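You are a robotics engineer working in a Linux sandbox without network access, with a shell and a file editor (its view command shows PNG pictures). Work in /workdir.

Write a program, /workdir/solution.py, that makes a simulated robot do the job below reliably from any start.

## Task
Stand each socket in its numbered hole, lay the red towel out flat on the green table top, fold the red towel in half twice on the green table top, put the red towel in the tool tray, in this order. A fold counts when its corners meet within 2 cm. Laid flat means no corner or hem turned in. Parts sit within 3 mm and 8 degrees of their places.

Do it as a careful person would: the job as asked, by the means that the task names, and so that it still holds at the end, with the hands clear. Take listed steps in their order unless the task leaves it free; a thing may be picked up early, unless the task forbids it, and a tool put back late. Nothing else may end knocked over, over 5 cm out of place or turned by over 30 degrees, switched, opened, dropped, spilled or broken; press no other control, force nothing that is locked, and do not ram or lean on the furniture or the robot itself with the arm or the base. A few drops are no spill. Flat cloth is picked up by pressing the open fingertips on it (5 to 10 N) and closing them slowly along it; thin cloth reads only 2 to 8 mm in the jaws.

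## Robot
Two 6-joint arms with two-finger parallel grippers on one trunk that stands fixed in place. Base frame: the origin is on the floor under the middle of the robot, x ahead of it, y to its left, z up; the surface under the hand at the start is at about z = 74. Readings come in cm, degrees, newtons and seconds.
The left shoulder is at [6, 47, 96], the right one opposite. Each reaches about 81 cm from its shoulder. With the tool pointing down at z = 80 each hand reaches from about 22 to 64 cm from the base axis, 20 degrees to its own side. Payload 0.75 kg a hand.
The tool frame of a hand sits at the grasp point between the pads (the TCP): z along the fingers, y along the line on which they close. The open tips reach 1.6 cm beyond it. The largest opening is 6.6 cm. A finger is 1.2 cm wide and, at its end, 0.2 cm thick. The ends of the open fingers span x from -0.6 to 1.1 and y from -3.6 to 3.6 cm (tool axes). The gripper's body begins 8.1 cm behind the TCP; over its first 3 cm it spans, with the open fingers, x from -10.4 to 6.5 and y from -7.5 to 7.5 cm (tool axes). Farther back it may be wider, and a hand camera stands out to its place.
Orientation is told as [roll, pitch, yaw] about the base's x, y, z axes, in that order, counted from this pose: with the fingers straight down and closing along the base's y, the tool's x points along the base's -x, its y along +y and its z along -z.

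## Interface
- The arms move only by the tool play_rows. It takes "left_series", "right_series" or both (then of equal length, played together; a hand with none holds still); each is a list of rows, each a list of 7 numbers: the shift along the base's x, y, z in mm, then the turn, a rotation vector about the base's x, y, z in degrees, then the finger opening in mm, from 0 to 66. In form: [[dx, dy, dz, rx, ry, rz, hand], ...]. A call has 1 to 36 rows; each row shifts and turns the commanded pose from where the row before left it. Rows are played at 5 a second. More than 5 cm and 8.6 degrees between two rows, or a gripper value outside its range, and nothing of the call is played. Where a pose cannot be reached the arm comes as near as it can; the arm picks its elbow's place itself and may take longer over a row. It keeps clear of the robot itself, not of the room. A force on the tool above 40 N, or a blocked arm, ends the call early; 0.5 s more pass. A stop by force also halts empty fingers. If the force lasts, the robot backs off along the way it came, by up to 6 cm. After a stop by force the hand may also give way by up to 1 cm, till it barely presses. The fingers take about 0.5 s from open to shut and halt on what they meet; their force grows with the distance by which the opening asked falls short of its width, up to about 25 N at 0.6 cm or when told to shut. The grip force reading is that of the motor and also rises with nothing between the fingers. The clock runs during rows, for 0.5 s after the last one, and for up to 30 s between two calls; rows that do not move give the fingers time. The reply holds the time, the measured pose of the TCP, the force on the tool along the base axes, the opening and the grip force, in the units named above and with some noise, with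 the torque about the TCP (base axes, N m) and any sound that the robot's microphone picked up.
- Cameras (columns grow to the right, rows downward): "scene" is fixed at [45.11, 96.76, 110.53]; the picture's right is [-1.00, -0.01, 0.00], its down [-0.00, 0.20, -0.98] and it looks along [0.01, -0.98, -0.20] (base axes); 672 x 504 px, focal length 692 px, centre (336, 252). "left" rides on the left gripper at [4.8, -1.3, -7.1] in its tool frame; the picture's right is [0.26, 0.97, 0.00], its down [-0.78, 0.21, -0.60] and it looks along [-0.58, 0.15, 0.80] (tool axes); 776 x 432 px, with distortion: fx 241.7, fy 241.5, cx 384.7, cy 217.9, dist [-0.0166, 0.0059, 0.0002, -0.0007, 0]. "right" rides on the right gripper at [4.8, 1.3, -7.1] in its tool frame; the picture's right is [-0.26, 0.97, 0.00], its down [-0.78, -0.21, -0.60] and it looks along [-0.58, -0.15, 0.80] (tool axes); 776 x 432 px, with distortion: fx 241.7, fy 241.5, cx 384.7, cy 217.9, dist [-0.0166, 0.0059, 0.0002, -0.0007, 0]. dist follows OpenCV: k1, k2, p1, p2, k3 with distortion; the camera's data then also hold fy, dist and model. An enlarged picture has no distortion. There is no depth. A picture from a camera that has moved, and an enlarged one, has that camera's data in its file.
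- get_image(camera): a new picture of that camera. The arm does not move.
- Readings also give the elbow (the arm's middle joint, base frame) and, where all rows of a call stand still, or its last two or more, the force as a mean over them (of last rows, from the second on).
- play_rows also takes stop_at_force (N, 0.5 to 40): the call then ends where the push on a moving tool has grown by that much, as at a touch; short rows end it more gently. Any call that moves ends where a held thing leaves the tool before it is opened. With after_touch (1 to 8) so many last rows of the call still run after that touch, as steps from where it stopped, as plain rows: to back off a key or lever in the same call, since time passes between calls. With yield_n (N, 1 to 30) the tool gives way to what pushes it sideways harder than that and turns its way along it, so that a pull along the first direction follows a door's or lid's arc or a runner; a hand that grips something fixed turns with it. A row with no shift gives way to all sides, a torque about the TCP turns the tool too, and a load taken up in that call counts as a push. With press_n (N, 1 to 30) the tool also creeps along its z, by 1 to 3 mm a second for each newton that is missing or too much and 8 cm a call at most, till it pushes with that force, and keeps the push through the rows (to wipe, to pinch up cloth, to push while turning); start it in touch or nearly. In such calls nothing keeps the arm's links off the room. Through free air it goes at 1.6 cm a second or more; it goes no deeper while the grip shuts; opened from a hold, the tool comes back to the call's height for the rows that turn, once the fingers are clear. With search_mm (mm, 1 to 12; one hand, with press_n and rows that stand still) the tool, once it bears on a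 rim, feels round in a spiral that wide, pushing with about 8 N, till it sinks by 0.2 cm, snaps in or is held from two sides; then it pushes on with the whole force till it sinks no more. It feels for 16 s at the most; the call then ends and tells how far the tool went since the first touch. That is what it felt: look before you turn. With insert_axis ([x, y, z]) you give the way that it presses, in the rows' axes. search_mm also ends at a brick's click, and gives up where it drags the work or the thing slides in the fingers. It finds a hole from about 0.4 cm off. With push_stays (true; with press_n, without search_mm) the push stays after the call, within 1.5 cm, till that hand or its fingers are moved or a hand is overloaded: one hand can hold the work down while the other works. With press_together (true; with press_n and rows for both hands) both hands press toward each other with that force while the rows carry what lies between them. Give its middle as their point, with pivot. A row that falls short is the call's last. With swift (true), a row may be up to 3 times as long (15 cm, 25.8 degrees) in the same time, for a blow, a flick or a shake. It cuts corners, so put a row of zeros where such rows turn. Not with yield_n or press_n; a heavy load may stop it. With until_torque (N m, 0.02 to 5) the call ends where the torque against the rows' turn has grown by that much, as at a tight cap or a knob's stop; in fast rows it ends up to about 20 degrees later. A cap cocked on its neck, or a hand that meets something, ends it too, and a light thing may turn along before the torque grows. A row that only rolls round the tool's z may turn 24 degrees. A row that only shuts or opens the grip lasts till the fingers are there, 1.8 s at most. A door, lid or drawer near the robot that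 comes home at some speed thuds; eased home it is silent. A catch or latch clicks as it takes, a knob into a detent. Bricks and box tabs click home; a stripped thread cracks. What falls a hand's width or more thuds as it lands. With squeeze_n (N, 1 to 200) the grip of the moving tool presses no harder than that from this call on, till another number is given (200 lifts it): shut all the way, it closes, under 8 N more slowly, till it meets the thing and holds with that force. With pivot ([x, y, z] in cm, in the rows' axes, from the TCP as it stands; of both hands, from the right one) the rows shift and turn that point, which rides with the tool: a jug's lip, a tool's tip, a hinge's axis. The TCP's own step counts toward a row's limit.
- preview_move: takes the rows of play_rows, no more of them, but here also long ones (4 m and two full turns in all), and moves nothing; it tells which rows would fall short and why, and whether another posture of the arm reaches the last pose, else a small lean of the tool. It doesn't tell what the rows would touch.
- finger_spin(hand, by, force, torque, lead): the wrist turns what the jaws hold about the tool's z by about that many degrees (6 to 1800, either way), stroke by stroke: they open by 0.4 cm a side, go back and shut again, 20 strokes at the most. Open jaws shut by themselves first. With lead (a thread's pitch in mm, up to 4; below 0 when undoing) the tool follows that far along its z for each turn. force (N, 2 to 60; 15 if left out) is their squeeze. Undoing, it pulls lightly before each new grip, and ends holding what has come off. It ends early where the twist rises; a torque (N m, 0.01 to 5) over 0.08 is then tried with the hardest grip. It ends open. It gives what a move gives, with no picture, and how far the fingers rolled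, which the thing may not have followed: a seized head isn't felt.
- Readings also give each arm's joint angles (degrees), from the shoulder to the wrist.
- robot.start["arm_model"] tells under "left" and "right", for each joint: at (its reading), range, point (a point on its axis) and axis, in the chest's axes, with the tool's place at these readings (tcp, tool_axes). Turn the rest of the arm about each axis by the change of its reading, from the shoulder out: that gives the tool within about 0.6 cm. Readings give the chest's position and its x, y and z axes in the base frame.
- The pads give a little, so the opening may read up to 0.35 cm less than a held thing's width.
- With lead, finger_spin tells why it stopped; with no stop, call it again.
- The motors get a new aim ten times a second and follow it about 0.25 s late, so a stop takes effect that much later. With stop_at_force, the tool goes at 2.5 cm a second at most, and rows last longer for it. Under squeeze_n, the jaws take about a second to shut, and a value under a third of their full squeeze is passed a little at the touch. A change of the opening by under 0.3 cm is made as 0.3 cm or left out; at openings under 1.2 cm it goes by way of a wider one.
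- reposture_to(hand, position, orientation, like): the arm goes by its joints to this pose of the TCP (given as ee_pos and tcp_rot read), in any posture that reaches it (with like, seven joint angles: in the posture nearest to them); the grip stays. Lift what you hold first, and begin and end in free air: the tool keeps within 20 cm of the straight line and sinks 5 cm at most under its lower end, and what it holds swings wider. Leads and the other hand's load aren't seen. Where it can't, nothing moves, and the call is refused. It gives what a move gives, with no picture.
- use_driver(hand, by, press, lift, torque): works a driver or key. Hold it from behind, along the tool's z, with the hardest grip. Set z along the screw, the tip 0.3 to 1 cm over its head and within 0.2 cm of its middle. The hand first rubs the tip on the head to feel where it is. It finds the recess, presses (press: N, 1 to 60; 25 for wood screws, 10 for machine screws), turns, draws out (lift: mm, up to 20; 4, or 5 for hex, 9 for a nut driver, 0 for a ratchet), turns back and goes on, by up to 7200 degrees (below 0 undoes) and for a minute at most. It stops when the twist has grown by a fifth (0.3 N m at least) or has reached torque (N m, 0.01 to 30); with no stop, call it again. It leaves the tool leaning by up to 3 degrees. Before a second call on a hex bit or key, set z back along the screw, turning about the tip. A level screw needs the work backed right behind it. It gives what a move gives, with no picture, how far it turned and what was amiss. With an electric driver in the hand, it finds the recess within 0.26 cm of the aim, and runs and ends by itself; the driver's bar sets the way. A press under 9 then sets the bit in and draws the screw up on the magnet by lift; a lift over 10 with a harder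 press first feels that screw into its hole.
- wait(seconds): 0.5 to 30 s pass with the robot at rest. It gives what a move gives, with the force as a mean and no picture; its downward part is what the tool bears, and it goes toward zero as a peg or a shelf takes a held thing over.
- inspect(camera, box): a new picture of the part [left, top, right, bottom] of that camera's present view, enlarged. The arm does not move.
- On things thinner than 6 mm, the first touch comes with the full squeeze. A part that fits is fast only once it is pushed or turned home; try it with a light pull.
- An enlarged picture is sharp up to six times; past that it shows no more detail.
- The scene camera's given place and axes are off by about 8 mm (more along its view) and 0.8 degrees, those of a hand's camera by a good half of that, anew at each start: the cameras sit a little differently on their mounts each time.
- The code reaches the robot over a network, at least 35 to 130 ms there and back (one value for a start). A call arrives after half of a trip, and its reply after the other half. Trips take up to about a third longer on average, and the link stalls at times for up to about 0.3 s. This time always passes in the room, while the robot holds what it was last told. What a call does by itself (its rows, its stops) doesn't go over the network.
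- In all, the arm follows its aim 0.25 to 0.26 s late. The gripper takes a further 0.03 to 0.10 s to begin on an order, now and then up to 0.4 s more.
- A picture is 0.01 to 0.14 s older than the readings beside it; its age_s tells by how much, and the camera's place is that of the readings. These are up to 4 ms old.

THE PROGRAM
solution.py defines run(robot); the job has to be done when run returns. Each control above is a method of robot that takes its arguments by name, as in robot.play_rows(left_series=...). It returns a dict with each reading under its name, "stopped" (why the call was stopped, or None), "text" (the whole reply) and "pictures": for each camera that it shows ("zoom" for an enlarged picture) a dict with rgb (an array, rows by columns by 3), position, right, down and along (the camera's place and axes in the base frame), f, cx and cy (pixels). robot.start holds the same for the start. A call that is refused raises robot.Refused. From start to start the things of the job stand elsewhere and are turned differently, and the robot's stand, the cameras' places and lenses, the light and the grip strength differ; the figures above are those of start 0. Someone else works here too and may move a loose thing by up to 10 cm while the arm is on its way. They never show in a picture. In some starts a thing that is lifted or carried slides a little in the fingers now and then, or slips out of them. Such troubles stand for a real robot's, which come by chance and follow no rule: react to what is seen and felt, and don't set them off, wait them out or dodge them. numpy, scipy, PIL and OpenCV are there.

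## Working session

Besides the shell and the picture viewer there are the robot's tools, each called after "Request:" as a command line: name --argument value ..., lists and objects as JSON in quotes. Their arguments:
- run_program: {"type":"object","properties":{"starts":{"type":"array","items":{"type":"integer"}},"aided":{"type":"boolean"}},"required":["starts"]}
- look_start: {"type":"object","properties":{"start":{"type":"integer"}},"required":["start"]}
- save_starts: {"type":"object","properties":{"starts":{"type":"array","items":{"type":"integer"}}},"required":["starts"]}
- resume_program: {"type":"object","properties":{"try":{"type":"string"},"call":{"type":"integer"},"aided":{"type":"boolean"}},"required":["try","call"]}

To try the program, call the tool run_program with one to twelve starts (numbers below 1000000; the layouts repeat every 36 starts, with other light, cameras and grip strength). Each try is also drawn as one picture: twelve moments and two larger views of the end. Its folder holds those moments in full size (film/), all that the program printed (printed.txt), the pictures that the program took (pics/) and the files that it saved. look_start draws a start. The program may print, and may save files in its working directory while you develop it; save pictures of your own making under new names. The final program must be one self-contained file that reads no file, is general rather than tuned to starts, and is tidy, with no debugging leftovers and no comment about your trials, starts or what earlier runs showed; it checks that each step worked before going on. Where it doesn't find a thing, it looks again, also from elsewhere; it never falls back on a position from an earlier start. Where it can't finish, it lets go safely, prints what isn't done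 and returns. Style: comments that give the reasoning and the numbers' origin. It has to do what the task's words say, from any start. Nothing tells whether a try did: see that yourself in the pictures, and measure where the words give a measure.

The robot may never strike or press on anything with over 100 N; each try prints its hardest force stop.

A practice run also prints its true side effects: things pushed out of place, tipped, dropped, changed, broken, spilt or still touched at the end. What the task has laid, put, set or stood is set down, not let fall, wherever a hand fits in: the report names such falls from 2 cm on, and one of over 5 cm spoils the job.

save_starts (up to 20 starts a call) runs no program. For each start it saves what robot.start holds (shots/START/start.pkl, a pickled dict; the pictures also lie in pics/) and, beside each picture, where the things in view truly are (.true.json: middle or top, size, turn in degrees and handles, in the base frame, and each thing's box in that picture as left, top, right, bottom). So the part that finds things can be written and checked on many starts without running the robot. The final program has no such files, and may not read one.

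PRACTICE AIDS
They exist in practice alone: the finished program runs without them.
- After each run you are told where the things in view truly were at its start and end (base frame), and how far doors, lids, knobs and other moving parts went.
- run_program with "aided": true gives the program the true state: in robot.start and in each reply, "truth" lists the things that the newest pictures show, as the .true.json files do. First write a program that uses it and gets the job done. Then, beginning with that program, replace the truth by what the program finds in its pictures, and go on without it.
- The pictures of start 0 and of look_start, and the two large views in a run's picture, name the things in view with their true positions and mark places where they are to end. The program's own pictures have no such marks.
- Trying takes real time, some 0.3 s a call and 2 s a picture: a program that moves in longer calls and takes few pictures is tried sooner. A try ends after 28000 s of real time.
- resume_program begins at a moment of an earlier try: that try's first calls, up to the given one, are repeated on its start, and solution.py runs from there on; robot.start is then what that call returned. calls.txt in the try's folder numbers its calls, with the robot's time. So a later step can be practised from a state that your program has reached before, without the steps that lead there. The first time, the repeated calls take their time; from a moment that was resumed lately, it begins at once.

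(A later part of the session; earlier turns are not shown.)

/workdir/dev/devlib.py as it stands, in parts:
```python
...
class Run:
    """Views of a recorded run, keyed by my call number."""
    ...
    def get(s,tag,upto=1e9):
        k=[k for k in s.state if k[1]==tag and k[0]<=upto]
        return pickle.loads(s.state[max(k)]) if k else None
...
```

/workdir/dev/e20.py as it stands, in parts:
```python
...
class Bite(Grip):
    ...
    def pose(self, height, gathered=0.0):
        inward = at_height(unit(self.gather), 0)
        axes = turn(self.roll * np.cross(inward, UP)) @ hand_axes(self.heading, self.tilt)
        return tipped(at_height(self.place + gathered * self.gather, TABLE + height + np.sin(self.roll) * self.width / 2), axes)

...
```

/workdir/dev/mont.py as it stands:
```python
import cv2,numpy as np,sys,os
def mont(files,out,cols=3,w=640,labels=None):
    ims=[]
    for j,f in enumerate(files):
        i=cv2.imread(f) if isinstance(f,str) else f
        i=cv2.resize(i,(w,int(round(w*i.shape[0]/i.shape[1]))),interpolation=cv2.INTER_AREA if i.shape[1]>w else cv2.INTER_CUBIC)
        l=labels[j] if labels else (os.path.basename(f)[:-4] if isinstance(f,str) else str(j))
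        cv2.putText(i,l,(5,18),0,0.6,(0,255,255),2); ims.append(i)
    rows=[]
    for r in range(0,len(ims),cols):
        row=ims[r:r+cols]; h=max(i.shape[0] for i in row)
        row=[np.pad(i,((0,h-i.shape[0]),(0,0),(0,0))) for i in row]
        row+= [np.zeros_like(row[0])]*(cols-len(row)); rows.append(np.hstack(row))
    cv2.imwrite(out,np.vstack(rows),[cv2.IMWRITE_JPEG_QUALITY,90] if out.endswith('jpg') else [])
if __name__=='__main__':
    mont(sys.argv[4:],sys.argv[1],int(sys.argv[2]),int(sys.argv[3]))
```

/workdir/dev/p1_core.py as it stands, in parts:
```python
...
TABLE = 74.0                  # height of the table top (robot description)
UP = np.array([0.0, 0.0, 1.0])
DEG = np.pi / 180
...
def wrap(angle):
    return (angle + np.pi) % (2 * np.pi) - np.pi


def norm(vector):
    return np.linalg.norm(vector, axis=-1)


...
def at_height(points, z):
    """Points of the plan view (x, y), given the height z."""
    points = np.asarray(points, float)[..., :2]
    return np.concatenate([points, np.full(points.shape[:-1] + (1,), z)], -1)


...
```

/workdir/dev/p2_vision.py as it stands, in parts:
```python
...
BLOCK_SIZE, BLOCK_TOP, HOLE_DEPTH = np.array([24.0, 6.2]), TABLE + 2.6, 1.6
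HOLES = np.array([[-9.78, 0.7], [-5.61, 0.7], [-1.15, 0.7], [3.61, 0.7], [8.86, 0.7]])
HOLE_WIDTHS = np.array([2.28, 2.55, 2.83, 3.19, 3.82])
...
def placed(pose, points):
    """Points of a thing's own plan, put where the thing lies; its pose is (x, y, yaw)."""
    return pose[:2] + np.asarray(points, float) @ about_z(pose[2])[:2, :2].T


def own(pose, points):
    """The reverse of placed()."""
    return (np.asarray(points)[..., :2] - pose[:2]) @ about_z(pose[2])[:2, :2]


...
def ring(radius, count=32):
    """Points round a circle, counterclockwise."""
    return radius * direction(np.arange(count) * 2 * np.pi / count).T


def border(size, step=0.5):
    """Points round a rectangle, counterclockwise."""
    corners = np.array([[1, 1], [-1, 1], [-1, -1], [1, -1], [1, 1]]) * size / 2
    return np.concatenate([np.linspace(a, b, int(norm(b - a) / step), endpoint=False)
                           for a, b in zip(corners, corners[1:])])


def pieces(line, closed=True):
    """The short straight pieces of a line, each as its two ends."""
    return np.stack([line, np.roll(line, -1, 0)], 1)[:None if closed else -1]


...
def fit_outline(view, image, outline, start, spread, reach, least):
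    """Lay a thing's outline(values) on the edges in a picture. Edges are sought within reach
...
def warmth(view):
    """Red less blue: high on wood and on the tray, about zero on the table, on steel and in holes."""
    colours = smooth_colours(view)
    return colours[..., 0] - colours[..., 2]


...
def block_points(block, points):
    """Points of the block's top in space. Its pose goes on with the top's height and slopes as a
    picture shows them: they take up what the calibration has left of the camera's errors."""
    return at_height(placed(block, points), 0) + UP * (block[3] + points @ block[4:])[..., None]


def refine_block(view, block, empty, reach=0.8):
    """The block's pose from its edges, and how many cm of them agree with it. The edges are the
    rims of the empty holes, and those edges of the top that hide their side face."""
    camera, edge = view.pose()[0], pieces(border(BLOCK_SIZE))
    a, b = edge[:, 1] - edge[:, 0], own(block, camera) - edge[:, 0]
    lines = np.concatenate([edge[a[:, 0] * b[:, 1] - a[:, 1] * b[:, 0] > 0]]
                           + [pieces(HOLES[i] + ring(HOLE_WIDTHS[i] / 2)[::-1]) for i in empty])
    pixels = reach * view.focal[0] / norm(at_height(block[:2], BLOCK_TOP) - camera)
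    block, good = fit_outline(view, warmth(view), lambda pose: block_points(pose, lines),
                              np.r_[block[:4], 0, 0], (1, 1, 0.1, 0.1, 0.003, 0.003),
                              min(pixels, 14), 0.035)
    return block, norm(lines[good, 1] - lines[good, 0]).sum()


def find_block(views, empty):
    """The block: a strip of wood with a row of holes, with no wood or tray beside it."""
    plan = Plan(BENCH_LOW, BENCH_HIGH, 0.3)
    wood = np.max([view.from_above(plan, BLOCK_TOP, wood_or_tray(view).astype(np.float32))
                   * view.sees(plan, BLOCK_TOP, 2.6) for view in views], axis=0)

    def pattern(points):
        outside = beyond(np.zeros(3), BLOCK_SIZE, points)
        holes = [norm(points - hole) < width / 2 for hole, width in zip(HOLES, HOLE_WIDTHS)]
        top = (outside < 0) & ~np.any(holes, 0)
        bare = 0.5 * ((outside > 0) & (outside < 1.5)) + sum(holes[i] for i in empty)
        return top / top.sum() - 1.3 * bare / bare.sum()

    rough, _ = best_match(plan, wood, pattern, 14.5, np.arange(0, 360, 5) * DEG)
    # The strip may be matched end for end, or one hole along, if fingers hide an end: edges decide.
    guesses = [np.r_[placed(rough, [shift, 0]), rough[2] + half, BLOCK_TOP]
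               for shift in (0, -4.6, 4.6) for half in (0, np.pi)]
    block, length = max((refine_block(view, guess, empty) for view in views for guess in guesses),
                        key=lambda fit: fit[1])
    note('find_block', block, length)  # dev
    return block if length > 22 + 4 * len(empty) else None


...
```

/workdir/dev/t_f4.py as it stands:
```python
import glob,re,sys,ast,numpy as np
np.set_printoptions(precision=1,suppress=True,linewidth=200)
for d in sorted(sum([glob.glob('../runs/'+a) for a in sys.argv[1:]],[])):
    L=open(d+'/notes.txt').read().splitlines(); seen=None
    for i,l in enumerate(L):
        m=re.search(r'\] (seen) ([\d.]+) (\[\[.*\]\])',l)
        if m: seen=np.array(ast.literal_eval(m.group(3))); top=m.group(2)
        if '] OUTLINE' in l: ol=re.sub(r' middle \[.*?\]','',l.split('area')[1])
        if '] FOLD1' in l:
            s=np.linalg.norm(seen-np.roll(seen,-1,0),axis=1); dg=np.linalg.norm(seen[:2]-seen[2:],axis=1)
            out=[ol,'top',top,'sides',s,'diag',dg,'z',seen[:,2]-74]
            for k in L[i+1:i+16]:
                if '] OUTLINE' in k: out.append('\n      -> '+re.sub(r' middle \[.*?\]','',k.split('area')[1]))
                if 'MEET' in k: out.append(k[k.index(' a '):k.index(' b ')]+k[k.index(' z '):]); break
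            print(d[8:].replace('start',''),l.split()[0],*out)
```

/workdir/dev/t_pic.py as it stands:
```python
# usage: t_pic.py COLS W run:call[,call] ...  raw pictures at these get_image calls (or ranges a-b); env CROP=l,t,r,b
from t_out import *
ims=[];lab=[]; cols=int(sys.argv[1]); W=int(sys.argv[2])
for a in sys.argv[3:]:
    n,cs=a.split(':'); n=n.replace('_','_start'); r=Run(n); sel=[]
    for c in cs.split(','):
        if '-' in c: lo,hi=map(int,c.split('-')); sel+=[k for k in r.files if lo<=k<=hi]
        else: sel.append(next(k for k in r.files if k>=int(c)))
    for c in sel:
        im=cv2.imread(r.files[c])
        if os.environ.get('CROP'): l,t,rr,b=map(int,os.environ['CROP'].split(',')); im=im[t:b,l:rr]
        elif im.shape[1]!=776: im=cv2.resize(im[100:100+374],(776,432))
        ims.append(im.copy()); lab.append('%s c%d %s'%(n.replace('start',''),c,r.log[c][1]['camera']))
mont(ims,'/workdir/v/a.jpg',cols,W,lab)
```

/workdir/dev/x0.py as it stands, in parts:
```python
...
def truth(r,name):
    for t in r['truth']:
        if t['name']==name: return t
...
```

View /workdir/v/a.jpg

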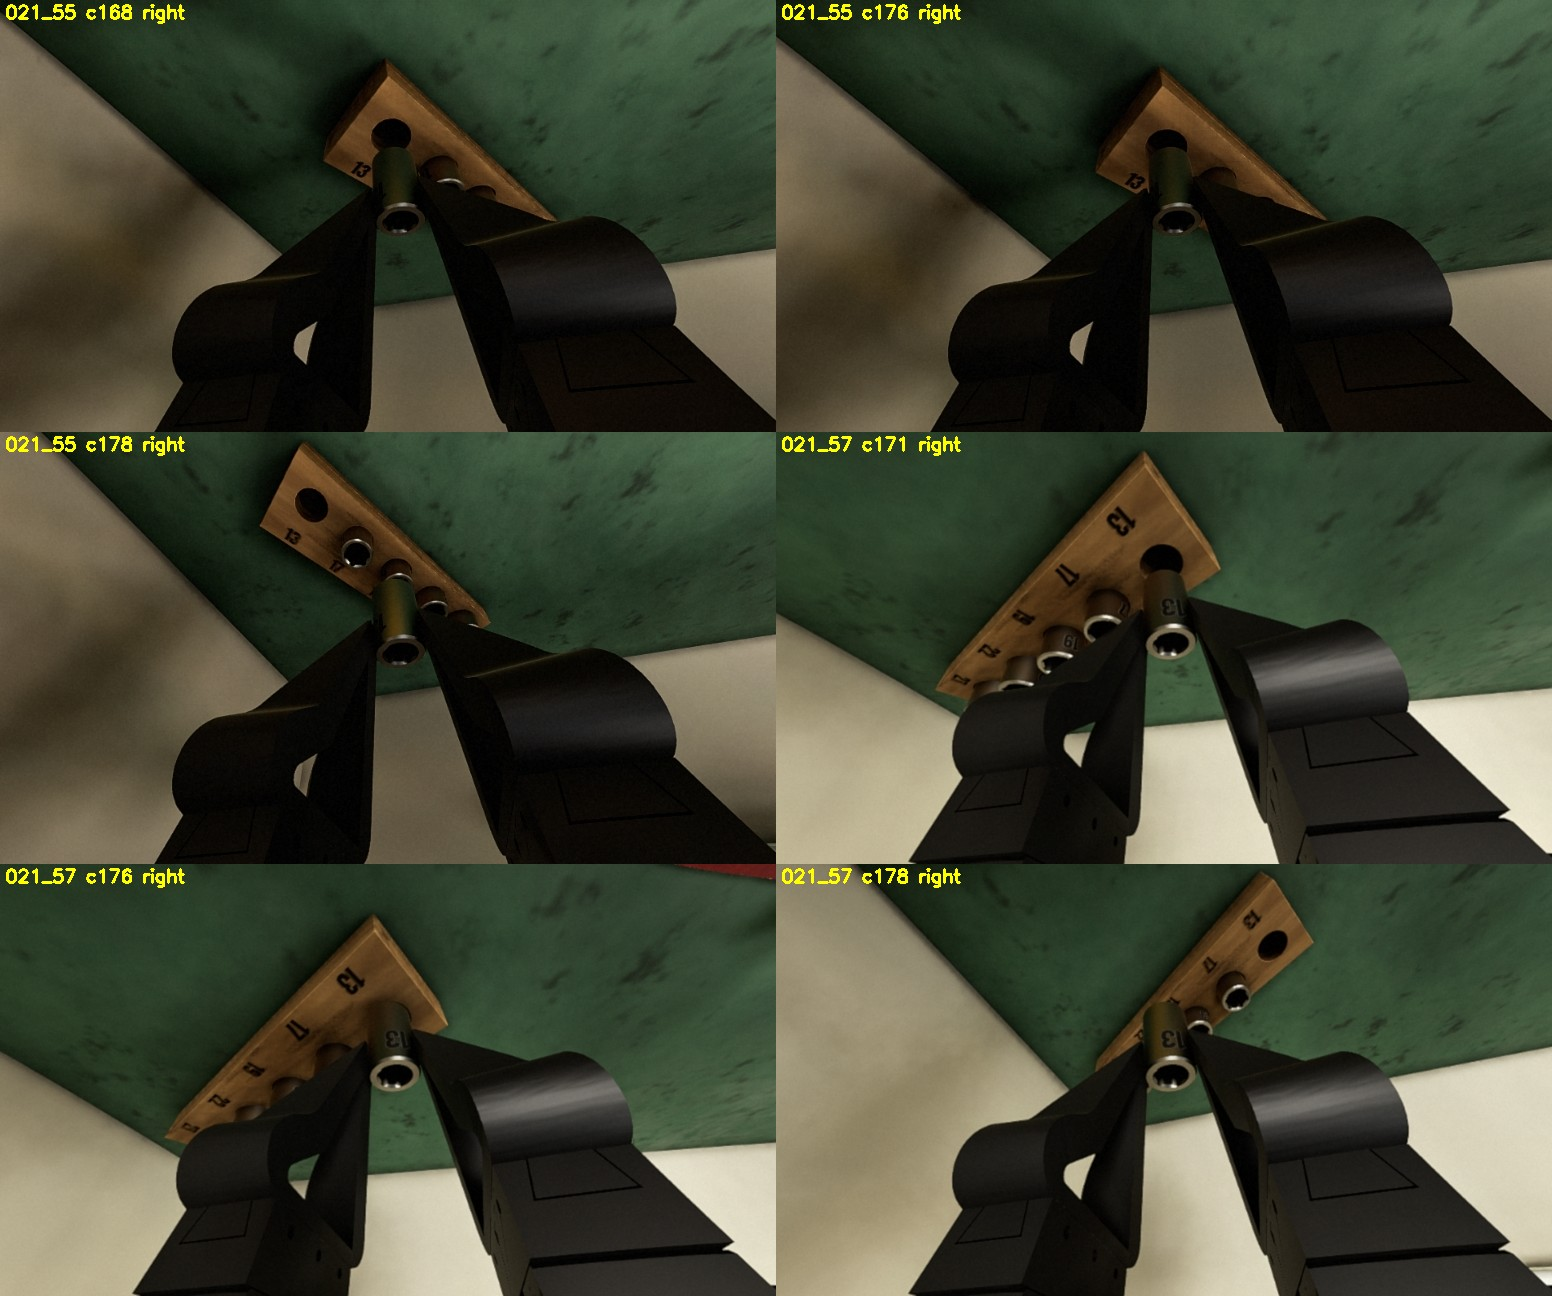

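```bash
cd /workdir/runs; for d in 007* 008* 009* 010* 021*; do n=$(grep -c 'PLACE [0-9]' $d/notes.txt 2>/dev/null); s=$(sed '/SOCKETS DONE/,$d' $d/notes.txt 2>/dev/null| grep -c 'left the tool'); echo -n "$d:$n/$s "; done; echo; for s in 38 54 56; do echo == $s; cut -c1-210 021_start$s/notes.txt | sed '/SOCKETS DONE/,$d' | grep -e 'PLACE' -e 'over hole' -e dip -e seated -e slide -e slid -e STOP -e 'tray' -e 'check grip' | head -${N:-34} | tail -22; done
```

```text
007_start1:0/0 007_start10:0/0 007_start2:0/0 007_start27:0/0 007_start28:0/0 007_start4:0/0 007_start5:0/0 007_start9:0/0 008_start0:4/0 008_start13:4/0 008_start17:1/0 008_start23:5/0 008_start4:2/1 008_start6:5/0 009_start0:5/0 009_start12:5/0 009_start16:5/0 009_start17:5/0 009_start29:5/0 009_start3:5/0 009_start31:6/0 009_start4:6/1 010_start5:0/0 021_start38:2/1 021_start41:5/0 021_start44:5/0 021_start47:5/0 021_start50:5/0 021_start52:5/0 021_start54:1/0 021_start55:5/0 021_start56:5/0 021_start57:7/1 021_start71:5/0 021_start72:6/0 
== 38
[c18 t23 w55] find_tray [ 41.3  -48.7    1.57] 1.18
[c18 t23 w56] tray [ 41.3  -48.7    1.57] standing {0: array([ 46.15, -55.51,  74.4 ]), 1: array([ 35.87, -39.93,  74.4 ]), 2: array([ 41.3 , -47.98,  74.4 ]), 3: array([ 35.68, -55.41,  74.4 ]), 4: array([ 46.
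[c18 t23 w58] PLACE 4 [15, 15] [-20, -20] R 63.45
[c29 t42 w93] check grip [ 0. -0.  0.] 0.78 [-0.    0.    0.01] [0. 0. 1.] 0.78
[c29 t42 w93] over hole [ 63.76 -48.25   5.25  76.41  -0.    -0.  ] 27.84
[c35 t49 w105] dip (0, 0) [-0.15  0.1  -0.62] [ 2.5 -1.4  0.3]
[c38 t52 w112] seated [-0.02  0.01  0.04] 0.71 [-0.02  0.01  0.04] [-0.  0.  1.] 0.69
[c39 t54 w114] PLACE 3 [15, 15] [-59, 0] R 60.34
[c48 t66 w134] STOPPED stopped in row 6 (right hand): the held thing left the tool; the commanded pose is now the measured one
[c48 t66 w134] NOT PLACED 3 0.00 {'name': 'twenty-two millimetre socket', 'centre': [44.3, -50.4, 75.9], 'size': [3.1, 3.1, 3.8], 'yaw': -154.0, 'tilt': 90, 'foot_top_z': [74.3, 77.5]}
[c56 t77 w150] find_tray [ 41.3  -48.7    1.57] 1.18
[c56 t77 w151] tray [ 41.3  -48.7    1.57] standing {0: array([ 46.74, -55.84,  74.4 ]), 1: array([ 35.87, -39.94,  74.4 ]), 2: array([ 41.32, -47.97,  74.4 ])} found [ 46.74 -55.84   1.96] [ 35.87 -39.94   2.2
[c63 t86 w163] find_tray [ 41.3  -48.7    1.57] 1.18
[c63 t86 w164] tray [ 41.3  -48.7    1.57] standing {0: array([ 46.76, -55.81,  74.4 ]), 1: array([ 35.87, -39.95,  74.4 ]), 2: array([ 41.31, -48.02,  74.4 ])} found [ 46.76 -55.81   1.96] [ 35.87 -39.95   2.2
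[c70 t96 w177] find_tray [ 41.3  -48.7    1.57] 1.18
[c70 t96 w177] tray [ 41.3  -48.7    1.57] standing {0: array([ 46.75, -55.83,  74.4 ]), 1: array([ 35.86, -39.93,  74.4 ]), 2: array([ 41.32, -47.97,  74.4 ])} found [ 46.75 -55.83   1.96] [ 35.86 -39.93   2.2
[c77 t105 w191] find_tray [ 41.3  -48.7    1.57] 1.18
[c77 t105 w191] tray [ 41.3  -48.7    1.57] standing {0: array([ 46.72, -55.85,  74.4 ]), 1: array([ 35.88, -39.95,  74.4 ]), 2: array([ 41.32, -47.98,  74.4 ])} found [ 46.72 -55.85   1.96] [ 35.88 -39.95   2.
== 54
[c41 t58 w100] slid [ 65.95 -31.1   75.63] [-0.21  0.04 -0.23] [10.9  2.6 -2.9]
[c45 t63 w107] slid to [ 73.75 -36.32   2.53  76.45   0.    -0.  ]
[c45 t63 w107] slide 4 [-1.41  1.41] from [ 73.75 -36.32   2.53  76.45   0.    -0.  ] tilts [15, 15]
[c47 t65 w111] slide look [ 73.75 -36.31   2.53  76.48   0.    -0.  ] 12.68
[c50 t69 w115] slid [ 65.17 -30.67  75.79] [-0.17  0.35 -0.39] [11.3  2.1 -2.9]
[c54 t74 w122] slid to [ 73.24 -35.96   2.53  76.44   0.    -0.  ]
[c54 t74 w122] slide 4 [-1.41  1.41] from [ 73.24 -35.96   2.53  76.44   0.    -0.  ] tilts [15, 15]
[c56 t76 w126] slide look [ 73.25 -35.93   2.53  76.48   0.    -0.  ] 13.80
[c59 t80 w130] slid [ 64.81 -30.21  75.89] [-0.29  0.32 -0.49] [12.1  1.8 -2.2]
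[c63 t85 w138] slid to [ 72.8  -35.56   2.52  76.44   0.    -0.  ]
[c63 t85 w138] slide 4 [-0.71  0.71] from [ 72.8  -35.56   2.52  76.44   0.    -0.  ] tilts [15, 15]
[c65 t87 w142] slide look [ 72.71 -35.76   2.5   76.47   0.     0.  ] 10.80
[c68 t91 w146] slid [ 64.88 -30.26  75.73] [-0.05  0.06 -0.32] [10.3  3.3 -2.6]
[c72 t96 w153] slid to [ 72.8  -35.56   2.52  76.46   0.    -0.  ]
[c72 t96 w153] slide 4 [-0.71  0.71] from [ 72.8  -35.56   2.52  76.46   0.    -0.  ] tilts [15, 15]
[c74 t98 w157] slide look [ 72.79 -35.56   2.52  76.48   0.    -0.  ] 12.68
[c77 t102 w162] slid [ 65.   -30.23  75.71] [-0.22  0.04 -0.31] [11.6  3.2 -1.9]
[c81 t107 w169] slid to [ 72.79 -35.56   2.52  76.45   0.    -0.  ]
[c81 t107 w169] slide 4 [-0.71  0.71] from [ 72.79 -35.56   2.52  76.45   0.    -0.  ] tilts [15, 15]
[c83 t109 w172] slide look [ 72.77 -35.56   2.52  76.5    0.    -0.  ] 11.93
[c86 t113 w176] slid [ 64.97 -30.2   75.54] [-0.2   0.04 -0.14] [12.4  3.4 -1.9]
[c90 t118 w183] slid to [ 72.74 -35.54   2.52  76.45   0.    -0.  ]
== 56
[c53 t69 w137] seated [-0.16  0.1   0.04] 0.35 [ 0.14 -0.02  0.53] [0.   0.01 1.  ] 0.39
[c54 t71 w139] PLACE 3 [15, 15] [-20, 0] R 64.48
[c65 t84 w163] check grip [ 0.01 -0.01  0.  ] 0.74 [ 0.01 -0.01  0.01] [-0. -0.  1.] 0.74
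[c65 t84 w163] over hole [ 66.36 -49.53   5.35  76.47   0.    -0.  ] 17.36
[c71 t91 w174] dip (0, 0) [ 0.03 -0.01 -0.08] [ 7.1 -1.5 11.1]
[c73 t93 w179] check grip [ 0.21 -0.03 -0.03] 0.66 [0.25 0.01 0.05] [-0.08 -0.    1.  ] 0.71
[c73 t93 w179] over hole [ 66.29 -49.52   5.36  76.52  -0.     0.  ] 24.18
[c76 t97 w185] dip (-0.13, 0) [-0.26  0.02 -0.72] [-11.6   1.   -0.4]
[c79 t100 w192] seated [-0.06  0.05  0.07] 0.60 [ 0.   -0.04 -0.05] [0.04 0.   1.  ] 0.66
[c80 t102 w193] PLACE 2 [15, 15] [40, 0] R 60.17
[c91 t114 w217] check grip [ 0.06  0.01 -0.05] 0.56 [-0.08  0.04  0.19] [0.03 0.   1.  ] 0.72
[c91 t114 w217] over hole [ 66.15 -49.51   5.35  76.48   0.     0.  ] 22.66
[c97 t121 w227] dip (0, 0) [-0.17 -0.06 -0.59] [2.9 0.2 1.4]
[c100 t124 w234] seated [-0.01 -0.03  0.19] 0.61 [-0.05 -0.05  0.13] [0.05 0.   1.  ] 0.63
[c101 t126 w237] PLACE 1 [20, 20] [-29, 0] R 57.40
[c112 t138 w257] check grip [ 0.01 -0.07 -0.07] 0.60 [ 0.07 -0.08 -0.17] [0.02 0.   1.  ] 0.61
[c112 t138 w257] over hole [ 65.99 -49.67   5.37  76.46  -0.     0.  ] 19.70
[c115 t142 w264] dip (0, 0) [-0.14 -0.05 -0.66] [-2.7  0.4  0.8]
[c118 t145 w270] seated [ 0.11 -0.04  0.04] 0.71 [ 0.11 -0.06  0.03] [0.02 0.01 1.  ] 0.77
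[c119 t147 w271] PLACE 0 [15, 15] [-50, 10] R 54.85
[c130 t160 w293] check grip [-0.01  0.01  0.02] 0.74 [-0.04  0.01  0.07] [-0.01 -0.    1.  ] 0.72
[c130 t160 w293] over hole [ 65.86 -49.79   5.37  76.42  -0.     0.  ] 9.78
```

```bash
cd /workdir/runs; for d in 008_start4 009_start4; do grep -A2 'left the tool' $d/notes.txt | cut -c1-260; done; cut -c1-200 021_start56/notes.txt | sed -n '/PLACE 4/,/PLACE 3/p' | tail -22; grep -h 'seated' 021*/notes.txt | sed 's/.*seated//' | awk '{gsub(/[][]/," "); print $4, $8+0, $11,$12}' | sort -n | head -12 | tr '\n' ';'; cd ../dev;  python3 t_pic.py 2 776 021_38:50-56 021_56:53 021_54:47 021_56:65
```

```text
[c44 t68 w139] STOPPED stopped in row 4 (right hand): the held thing left the tool; the commanded pose is now the measured one
[c45 t72 w143] Traceback (most recent call last):
  File "solution.py", line 1191, in run
[c26 t42 w91] STOPPED stopped in row 5 (right hand): the held thing left the tool; the commanded pose is now the measured one
[c26 t42 w91] LOST 0 {'name': 'thirteen millimetre socket', 'centre': [45.6, -52.5, 76.3], 'size': [2.2, 2.2, 3.8], 'yaw': -95.0, 'tilt': 0, 'foot_top_z': [74.4, 78.2]}
[c32 t52 w107] find_tray [ 39.8  -46.     1.57] 1.25
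[c33 t49 w96] steer [-0.31 -0.03 -2.  ] [ 0.11 -0.14 -0.85] [-4.6  0.7 -0.9]
[c35 t50 w101] check grip [-0.01 -0.   -0.01] 0.79 [-0.01  0.   -0.  ] [ 0.01 -0.    1.  ] 0.78
[c35 t50 w101] over hole [ 67.78 -49.88   5.36  76.59  -0.    -0.  ] 24.57
[c35 t50 w101] foot [ 0.14 -0.14  1.93]
[c36 t52 w104] steer [ 0.12 -0.02  0.9 ] [ 0.03 -0.1   0.77] [ 3.6 -0.5 -0.4]
[c37 t53 w105] steer [ 0.01 -0.    0.5 ] [ 0.14 -0.09  1.37] [-18.6   3.    1.6]
[c38 t54 w107] steer [-0.02  0.    0.4 ] [ 0.18 -0.05  0.72] [-1.2  0.7  1.4]
[c39 t55 w108] steer [-0.03  0.    0.35] [-0.09  0.    0.15] [-1.1  0.4  0.7]
[c40 t57 w110] dip (-0.13, 0) [-0.41  0.04 -0.17] [-21.7   3.    0.8]
[c43 t59 w117] check grip [-0.03  0.05  0.03] 0.53 [-0.14  0.09  0.07] [ 0.12 -0.03  0.99] 0.49
[c43 t59 w117] over hole [ 67.53 -49.85   5.36  76.45  -0.    -0.  ] 21.58
[c43 t59 w117] foot [-0.47  0.13 -0.08]
[c44 t61 w119] steer [ 0.09 -0.01 -0.13] [ 0.18 -0.06 -0.26] [-8.4  3.   6.1]
[c45 t62 w121] steer [ 0.04 -0.01 -0.31] [ 0.22 -0.09 -0.34] [3.8 0.9 9.4]
[c46 t62 w122] steer [ 0.02 -0.   -0.39] [-0.01 -0.09 -0.37] [1.7 0.  8.3]
[c47 t63 w124] steer [ 0.01 -0.   -0.42] [-0.02 -0.09 -0.37] [ 7.6 -0.7  9. ]
[c48 t64 w125] steer [ 0.01 -0.   -0.42] [-0.02 -0.1  -0.38] [ 7.1 -1.1  7. ]
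[c49 t65 w127] dip (0.13, 0) [ 0.02 -0.14 -0.41] [16.3 -1.8 10.8]
[c50 t67 w130] steer [ 0.02 -0.14 -2.  ] [ 0.15 -0.21 -1.12] [ 5.7 -1.7 15. ]
[c51 t68 w132] steer [ 0.15 -0.21 -2.  ] [ 0.28 -0.26 -1.18] [-16.    1.2  19.1]
[c53 t69 w137] seated [-0.16  0.1   0.04] 0.35 [ 0.14 -0.02  0.53] [0.   0.01 1.  ] 0.39
[c54 t71 w139] PLACE 3 [15, 15] [-20, 0] R 64.48
0.35 0 0.39 ;0.47 0.01 0.56 ;0.53 0.02 0.53 ;0.55 0.03 0.52 ;0.55 0.08 0.56 ;0.56 0.02 0.56 ;0.56 0.02 0.60 ;0.56 0.02 0.63 ;0.58 0.01 0.65 ;0.58 0.07 0.61 ;0.60 0 0.60 ;0.60 0.01 0.61 ;
```

View /workdir/v/a.jpg

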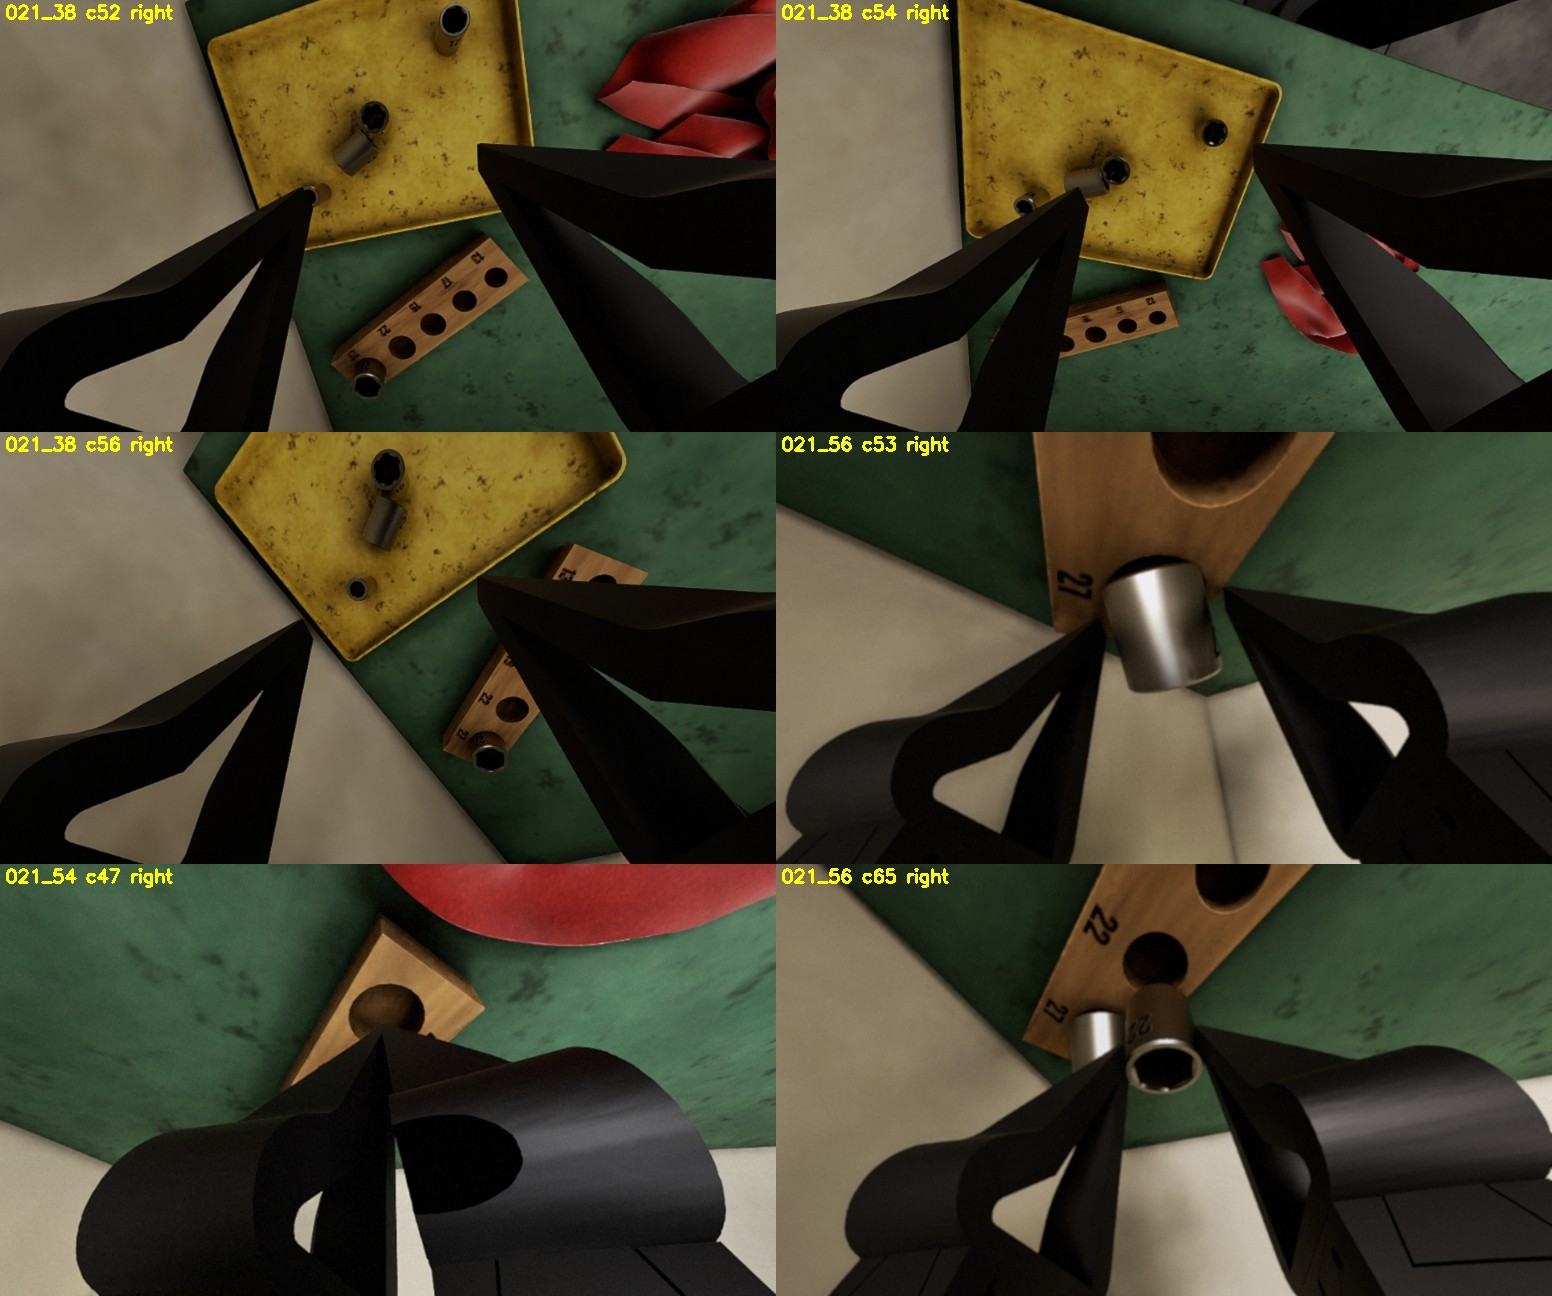

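```bash
cd /workdir/dev; cat t_out.py | head -30; python3 t_f4.py '021_*' | cut -c1-170; cat > t_blk.py <<'E'
from t_out import *
import re, p2_vision as V
np.set_printoptions(precision=2,suppress=True,linewidth=200)
V.note=lambda *a:None
def new(view, block, empty, reach=0.8, spread=(1, 1, 0.1, 0.1, 0.003, 0.003),mode=2):
    camera, edge = view.pose()[0], pieces(border(BLOCK_SIZE))
    a, b = edge[:, 1] - edge[:, 0], own(block, camera) - edge[:, 0]
    far = a[:, 0] * b[:, 1] - a[:, 1] * b[:, 0] > 0
    top = np.concatenate([edge if mode>=1 else edge[far]] + [pieces(HOLES[i] + ring(HOLE_WIDTHS[i] / 2)[::-1]) for i in empty])
    lines = np.concatenate([top, edge[~far]]) if mode==2 else top
    drop = (np.arange(len(lines)) >= len(top))[:, None, None] * (BLOCK_TOP - TABLE) * UP
    pixels = reach * view.focal[0] / norm(at_height(block[:2], BLOCK_TOP) - camera)
    block, good = fit_outline(view, warmth(view), lambda pose: block_points(pose, lines) - drop, np.r_[block[:4], 0, 0], spread, min(pixels, 14), 0.035)
    return block, norm(lines[good, 1] - lines[good, 0]).sum()
rng=np.random.default_rng(0); S={m:[] for m in range(3)}
for p in sorted(glob.glob('/workdir/runs/021_*')):
    r=Run(os.path.basename(p)); empty=list(range(5)); idx=None; first=None
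    for l in open(p+'/notes.txt'):
        c=re.match(r'\[c(\d+)',l)
        if ' PLACE ' in l: idx=int(l.split('PLACE')[1].split()[0])
        if '] seated' in l and idx in empty: empty.remove(idx)
        if '] over hole' in l:
            c=int(c.group(1)); v=r.V[c]; b=np.array([float(x) for x in re.search(r'hole \[(.*?)\]',l).group(1).split()])
            t=[x for n,x in r.truth[c].items() if 'block' in n or 'rail' in n or 'holder' in n][0]
            tb=np.r_[t['centre'][:2],t['yaw']*DEG]
            out=[]
            for m in range(3):
                fits=[new(v,b+np.r_[rng.normal(size=2)*0.2,rng.normal()*0.01,0,0,0],empty,mode=m) for k in range(4)]
                H=np.array([placed(f[0],HOLES[idx]) for f in fits]); 
                S[m].append((np.mean([f[1] for f in fits]),min(f[1] for f in fits),norm(H.std(0)),max(abs(wrap(f[0][2]-tb[2])) for f in fits)/DEG,*(H.mean(0)-placed(b,HOLES[idx])),np.mean([f[0][3] for f in fits])-b[3]))
for m in S:
    a=np.array(S[m]); print(m,len(a),'len',np.percentile(a[:,1],[0,5,20,50]),'holestd',np.percentile(a[:,2],[50,90,100]),'yawerr',np.percentile(a[:,3],[50,90,97,100]),'shift',np.median(a[:,4:],0),np.percentile(norm(a[:,4:6]),[50,90,100]))
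E
python3 t_blk.py
```

```text
from devlib import *
from p4_towel import *
from mont import mont
import sys
def outlines(r):
    cs=sorted(r.V); res=[]
    for (c,tag) in sorted(r.state):
        if tag=='outline':
            k=pickle.loads(r.state[(c,tag)])
            n=k[1] if isinstance(k[1],int) else (3 if not res else 4)
            res.append((c,[r.V[x] for x in cs if x<=c][-n:]))
    return res
def top(views,centre,rad=27,z=74.2,cell=0.1):
    plan=Plan.around(centre,rad,cell); acc=0; W=0
    for v in views:
        cam=v.pose()[0]
        w=v.from_above(plan,z,np.float32(unhidden(v)))*np.exp(-(norm(plan.points-cam[:2])/(cam[2]-z))**2*6)+1e-30
        w=w.astype(np.float64)**4
        acc=acc+v.from_above(plan,z).astype(float)*v.arm.balance*w[...,None]; W=W+w
    im=np.clip(acc/W[...,None],0,255).astype(np.uint8)[::-1,::-1,::-1].copy()
    n=im.shape[0]
    def px(p):
        q=(np.asarray(p)[...,:2]-plan.low)/plan.cell; return (n-1-q[...,::-1]).round().astype(np.int32)
    return im,px
if __name__=='__main__':
    ims=[];lab=[]
    names=sorted(os.path.basename(p) for a in sys.argv[2:] for p in glob.glob('/workdir/runs/'+a))
    cols=int(sys.argv[1])
    for n in names:
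        r=Run(n); row=0
021_41 [c232  1147 [29.05 29.37] [39.51 39.11] 0.58 0 top 74.80 sides [29.1 38.7 29.3 38.9] diag [48.6 48.7] z [0.1 0.1 0.1 0.1] 
      ->  585 [14.9 14.9] [39.57 39.31] 0.97 1  a [-0.5  0. ] [-0.6 -0.6] z [74.2 74.1 74.2 74.1]
021_44 [c261  1157 [29.56 29.21] [39.42 39.45] 0.66 0 top 74.80 sides [29.3 39.1 29.6 38.9] diag [49.5 48.3] z [0.2 0.6 0.1 0.1] 
      ->  578 [14.7  14.66] [39.91 39.1 ] 1.04 1  a [-0.4 -0.4] [-0.7 -1.2] z [74.4 74.1 74.1 74.2]
021_47 [c326  1126 [28.82 28.81] [39.11 39.22] 0.74 0 top 75.00 sides [29.3 38.8 29.5 37.9] diag [49.1 47.6] z [0.5 0.2 0.7 0.1] 
      ->  580 [14.34 15.01] [39.95 39.04] 0.63 1  a [0.5 0.6] [0.6 0.5] z [74.1 74.4 74.7 74.1]
021_50 [c270  1133 [29.06 28.69] [39.21 39.5 ] 1.25 0 top 74.90 sides [29.2 39.3 27.6 37. ] diag [49.5 45.4] z [0.1 0.1 0.2 0.1] 
      ->  588 [14.81 14.8 ] [40.26 39.3 ] 0.77 1  a [0.4 0.7] [1.5 1.7] z [74.1 74.1 75.6 75.1]
021_52 [c329  1152 [29.4 29.3] [39.02 39.71] 0.69 0 top 74.80 sides [29.  39.2 28.9 38.8] diag [48.4 48.8] z [0.4 0.1 0.1 0.1] 
      ->  574 [14.65 14.85] [39.57 38.92] 1.08 1  a [-0.6  0.4] [ 0.  -0.1] z [74.7 74.4 74.1 74.2]
021_56 [c249  1158 [29.1  29.61] [39.38 39.65] 1.30 0 top 74.60 sides [29.4 39.3 28.1 37.6] diag [49.2 46.8] z [0.4 0.5 0.1 0.1] 
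      ->  587 [14.63 14.93] [39.75 39.52] 0.55 1  a [0.4 0.3] [0.7 0.1] z [74.1 74.7 74.7 74.6]
021_71 [c225  1136 [28.17 29.58] [39.71 39.43] 0.97 0 top 75.40 sides [29.4 38.5 28.4 38.6] diag [47.5 48.9] z [0.1 0.1 0.1 0.2] 
      ->  566 [14.   14.95] [39.75 39.23] 1.70 None  a [-0.6  1.3] [3.1 0.8] z [74.3 74.1 74.1 74.5]
021_72 [c299  1143 [29.24 28.73] [38.98 40.02] 0.88 0 top 74.60 sides [29.4 39.3 29.6 38.4] diag [48.8 48.8] z [0.1 0.3 0.2 0.2] 
      ->  586 [14.63 14.77] [39.59 39.8 ] 0.48 1  a [-0.3  0.5] [-0.7 -0.3] z [74.2 74.1 74.3 74.4]
0 77 len [ 5.54  9.03 20.93 25.46] holestd [0.   0.   0.11] yawerr [ 0.42  2.01  8.61 20.62] shift [-0. -0.  0.] [0.01 0.04 0.06]
1 77 len [ 5.61 11.24 20.13 28.43] holestd [0.   0.08 0.24] yawerr [ 0.49  2.32  7.13 20.7 ] shift [-0.01  0.    0.  ] [0.03 0.14 0.46]
2 77 len [ 6.16 15.04 28.48 44.42] holestd [0.   0.   0.21] yawerr [ 0.41  1.56  6.73 15.99] shift [ 0.01 -0.   -0.01] [0.03 0.07 0.22]
```

```bash
cd /workdir/dev; cp p2_vision.py old_p2_v1.py; cp p3_sockets.py old_p3_v2.py; python3 - <<'E'
s=open('p2_vision.py').read()
a=s.index('def refine_block'); b=s.index('def find_block')
s=s[:a]+'''def refine_block(view, block, empty, reach=0.8):
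    """The block's pose from its edges, and how many cm of them agree with it. The edges are the
    top's, the rims of the empty holes, and the feet of the sides that face the camera."""
    camera, edge = view.pose()[0], pieces(border(BLOCK_SIZE))
    a, b = edge[:, 1] - edge[:, 0], own(block, camera) - edge[:, 0]
    feet = edge[a[:, 0] * b[:, 1] - a[:, 1] * b[:, 0] < 0]
    lines = np.concatenate([feet, edge] + [pieces(HOLES[i] + ring(HOLE_WIDTHS[i] / 2)[::-1]) for i in empty])
    below = (np.arange(len(lines)) < len(feet))[:, None, None] * (BLOCK_TOP - TABLE) * UP
    pixels = reach * view.focal[0] / norm(at_height(block[:2], BLOCK_TOP) - camera)
    block, good = fit_outline(view, warmth(view), lambda pose: block_points(pose, lines) - below,
                              np.r_[block[:4], 0, 0], (1, 1, 0.1, 0.1, 0.003, 0.003),
                              min(pixels, 14), 0.035)
    return block, norm(lines[good, 1] - lines[good, 0]).sum()


'''+s[b:]
open('p2_vision.py','w').write(s)
E
cat > t_blk2.py <<'E'
from t_out import *
import re, p2_vision as V
np.set_printoptions(precision=2,suppress=True,linewidth=200)
last=[]
V.note=lambda *a: last.append(a)
for n,b,cs in (('021_start57',[70.79,-46.81,5.32,76.87,0,0],(165,171,176)),('021_start55',[68.73,-43.89,.63,76.59,0,0],(168,176))):
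    r=Run(n); b=np.array(b)
    for c in cs:
        b,l=refine_block(r.V[c],b,[0]); print(n,c,b,l)
for p in sorted(glob.glob('/workdir/runs/021_*')):
    r=Run(os.path.basename(p)); empty=list(range(5)); idx=None; out=[]
    for l in open(p+'/notes.txt'):
        c=re.match(r'\[c(\d+)',l)
        if ' PLACE ' in l: idx=int(l.split('PLACE')[1].split()[0])
        if '] seated' in l and idx in empty: empty.remove(idx)
        if '] find_block' in l or '] slide look' in l:
            c=int(c.group(1)); cs=[k for k in sorted(r.V) if k<=c and r.V[k].arm.name=='right']
            views=[r.V[k] for k in (cs[2:5] if c<25 else cs[-1:])]
            t=[x for n,x in r.truth[c].items() if 'block' in n][0]; tb=np.r_[t['centre'][:2],t['yaw']*DEG]
            if 'slide' in l:
                out.append('s%.0f'%refine_block(views[0],np.array([float(x) for x in re.search(r'look \[(.*?)\]',l).group(1).split()]),empty)[1]); continue
            if len(out)>5 and '54' in p: continue
            find_block(views,empty); _,b,ln=last[-1]
            out.append('%d:%.0f%s'%(len(empty),ln,'' if norm(b[:2]-tb[:2])<1.2 and abs(wrap(b[2]-tb[2]))<.06 else '(WRONG)'))
    print(p[-2:],*out)
E
python3 t_blk2.py
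```

```text
021_start57 165 [ 70.71 -46.83   5.32  76.83   0.    -0.  ] 43.92335217221548
021_start57 171 [ 70.68 -46.83   5.32  76.84   0.    -0.  ] 42.476394012312696
021_start57 176 [ 70.65 -46.84   5.32  76.81   0.    -0.  ] 38.27797838622924
021_start55 168 [ 68.71 -43.89   0.63  76.54   0.     0.  ] 50.49001883888216
021_start55 176 [ 68.75 -43.91   0.63  76.54   0.     0.  ] 40.15218619927097
38 5:111
41 5:80
44 5:127
47 5:107 s103 5:114 s58 3:97
50 5:113 s113 5:112 s56 3:87
52 5:112 s110 5:95 s33 3:71
54 5:82 s79 5:123 s43 5:122 s44 s47 s49 s40 s47 s44
55 5:115 s109 5:116 s64 4:103 1:29 1:61 1:22(WRONG)
56 5:91
57 5:126 s119 5:115 s54 4:86 1:19(WRONG) 1:3(WRONG) 1:25(WRONG)
71 5:102(WRONG)
72 5:127 s125 5:120 s82 3:93
```

```bash
cd /workdir/dev; grep -m3 -e find_block -e 'over hole' ../runs/021_start71/notes.txt | cut -c1-150; python3 - <<'E'
from t_out import *
r=Run('021_start71')
for c in (3,10,18,25,30): print(c,[(t['centre'],t['yaw']) for n,t in r.truth[c].items() if 'block' in n])
import re
for p in sorted(glob.glob('/workdir/runs/021_*')):
    r=Run(os.path.basename(p)); ev=[]
    last={}
    for c in sorted(r.truth):
        for n,t in r.truth[c].items():
            if 'towel' in n: continue
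            p_=np.array(t['centre'][:2])
            if n in last and norm(p_-last[n])>1.5 and ('socket' not in n or 'block' in n or (t['centre'][2]<76.5 and lz.get(n,0)<76.5)): ev.append('%s c%d %.1f'%(n.split()[0]+n.split()[-1][:2],c,norm(p_-last[n])))
            last[n]=p_; lz=globals().setdefault('lz',{}); lz[n]=t['centre'][2]
    print(p[-2:],ev)
E
```

```text
[c18 t23 w57] find_block [ 70.12 -41.91   4.89  76.61   0.    -0.  ] 68.23
[c29 t42 w86] over hole [ 70.28 -41.87   4.89  76.7    0.    -0.  ] 39.81
[c38 t52 w103] over hole [ 70.19 -41.89   4.88  76.65   0.    -0.  ] 48.28
3 [([70.7, -40.7, 75.3], -79.0)]
10 [([70.7, -40.7, 75.3], -79.0)]
18 [([70.7, -40.7, 75.3], -79.0)]
25 [([70.7, -40.7, 75.3], -79.0)]
30 [([70.7, -40.7, 75.3], -79.0)]Traceback (most recent call last):
  File "<stdin>", line 11, in <module>
KeyError: 'centre'
```

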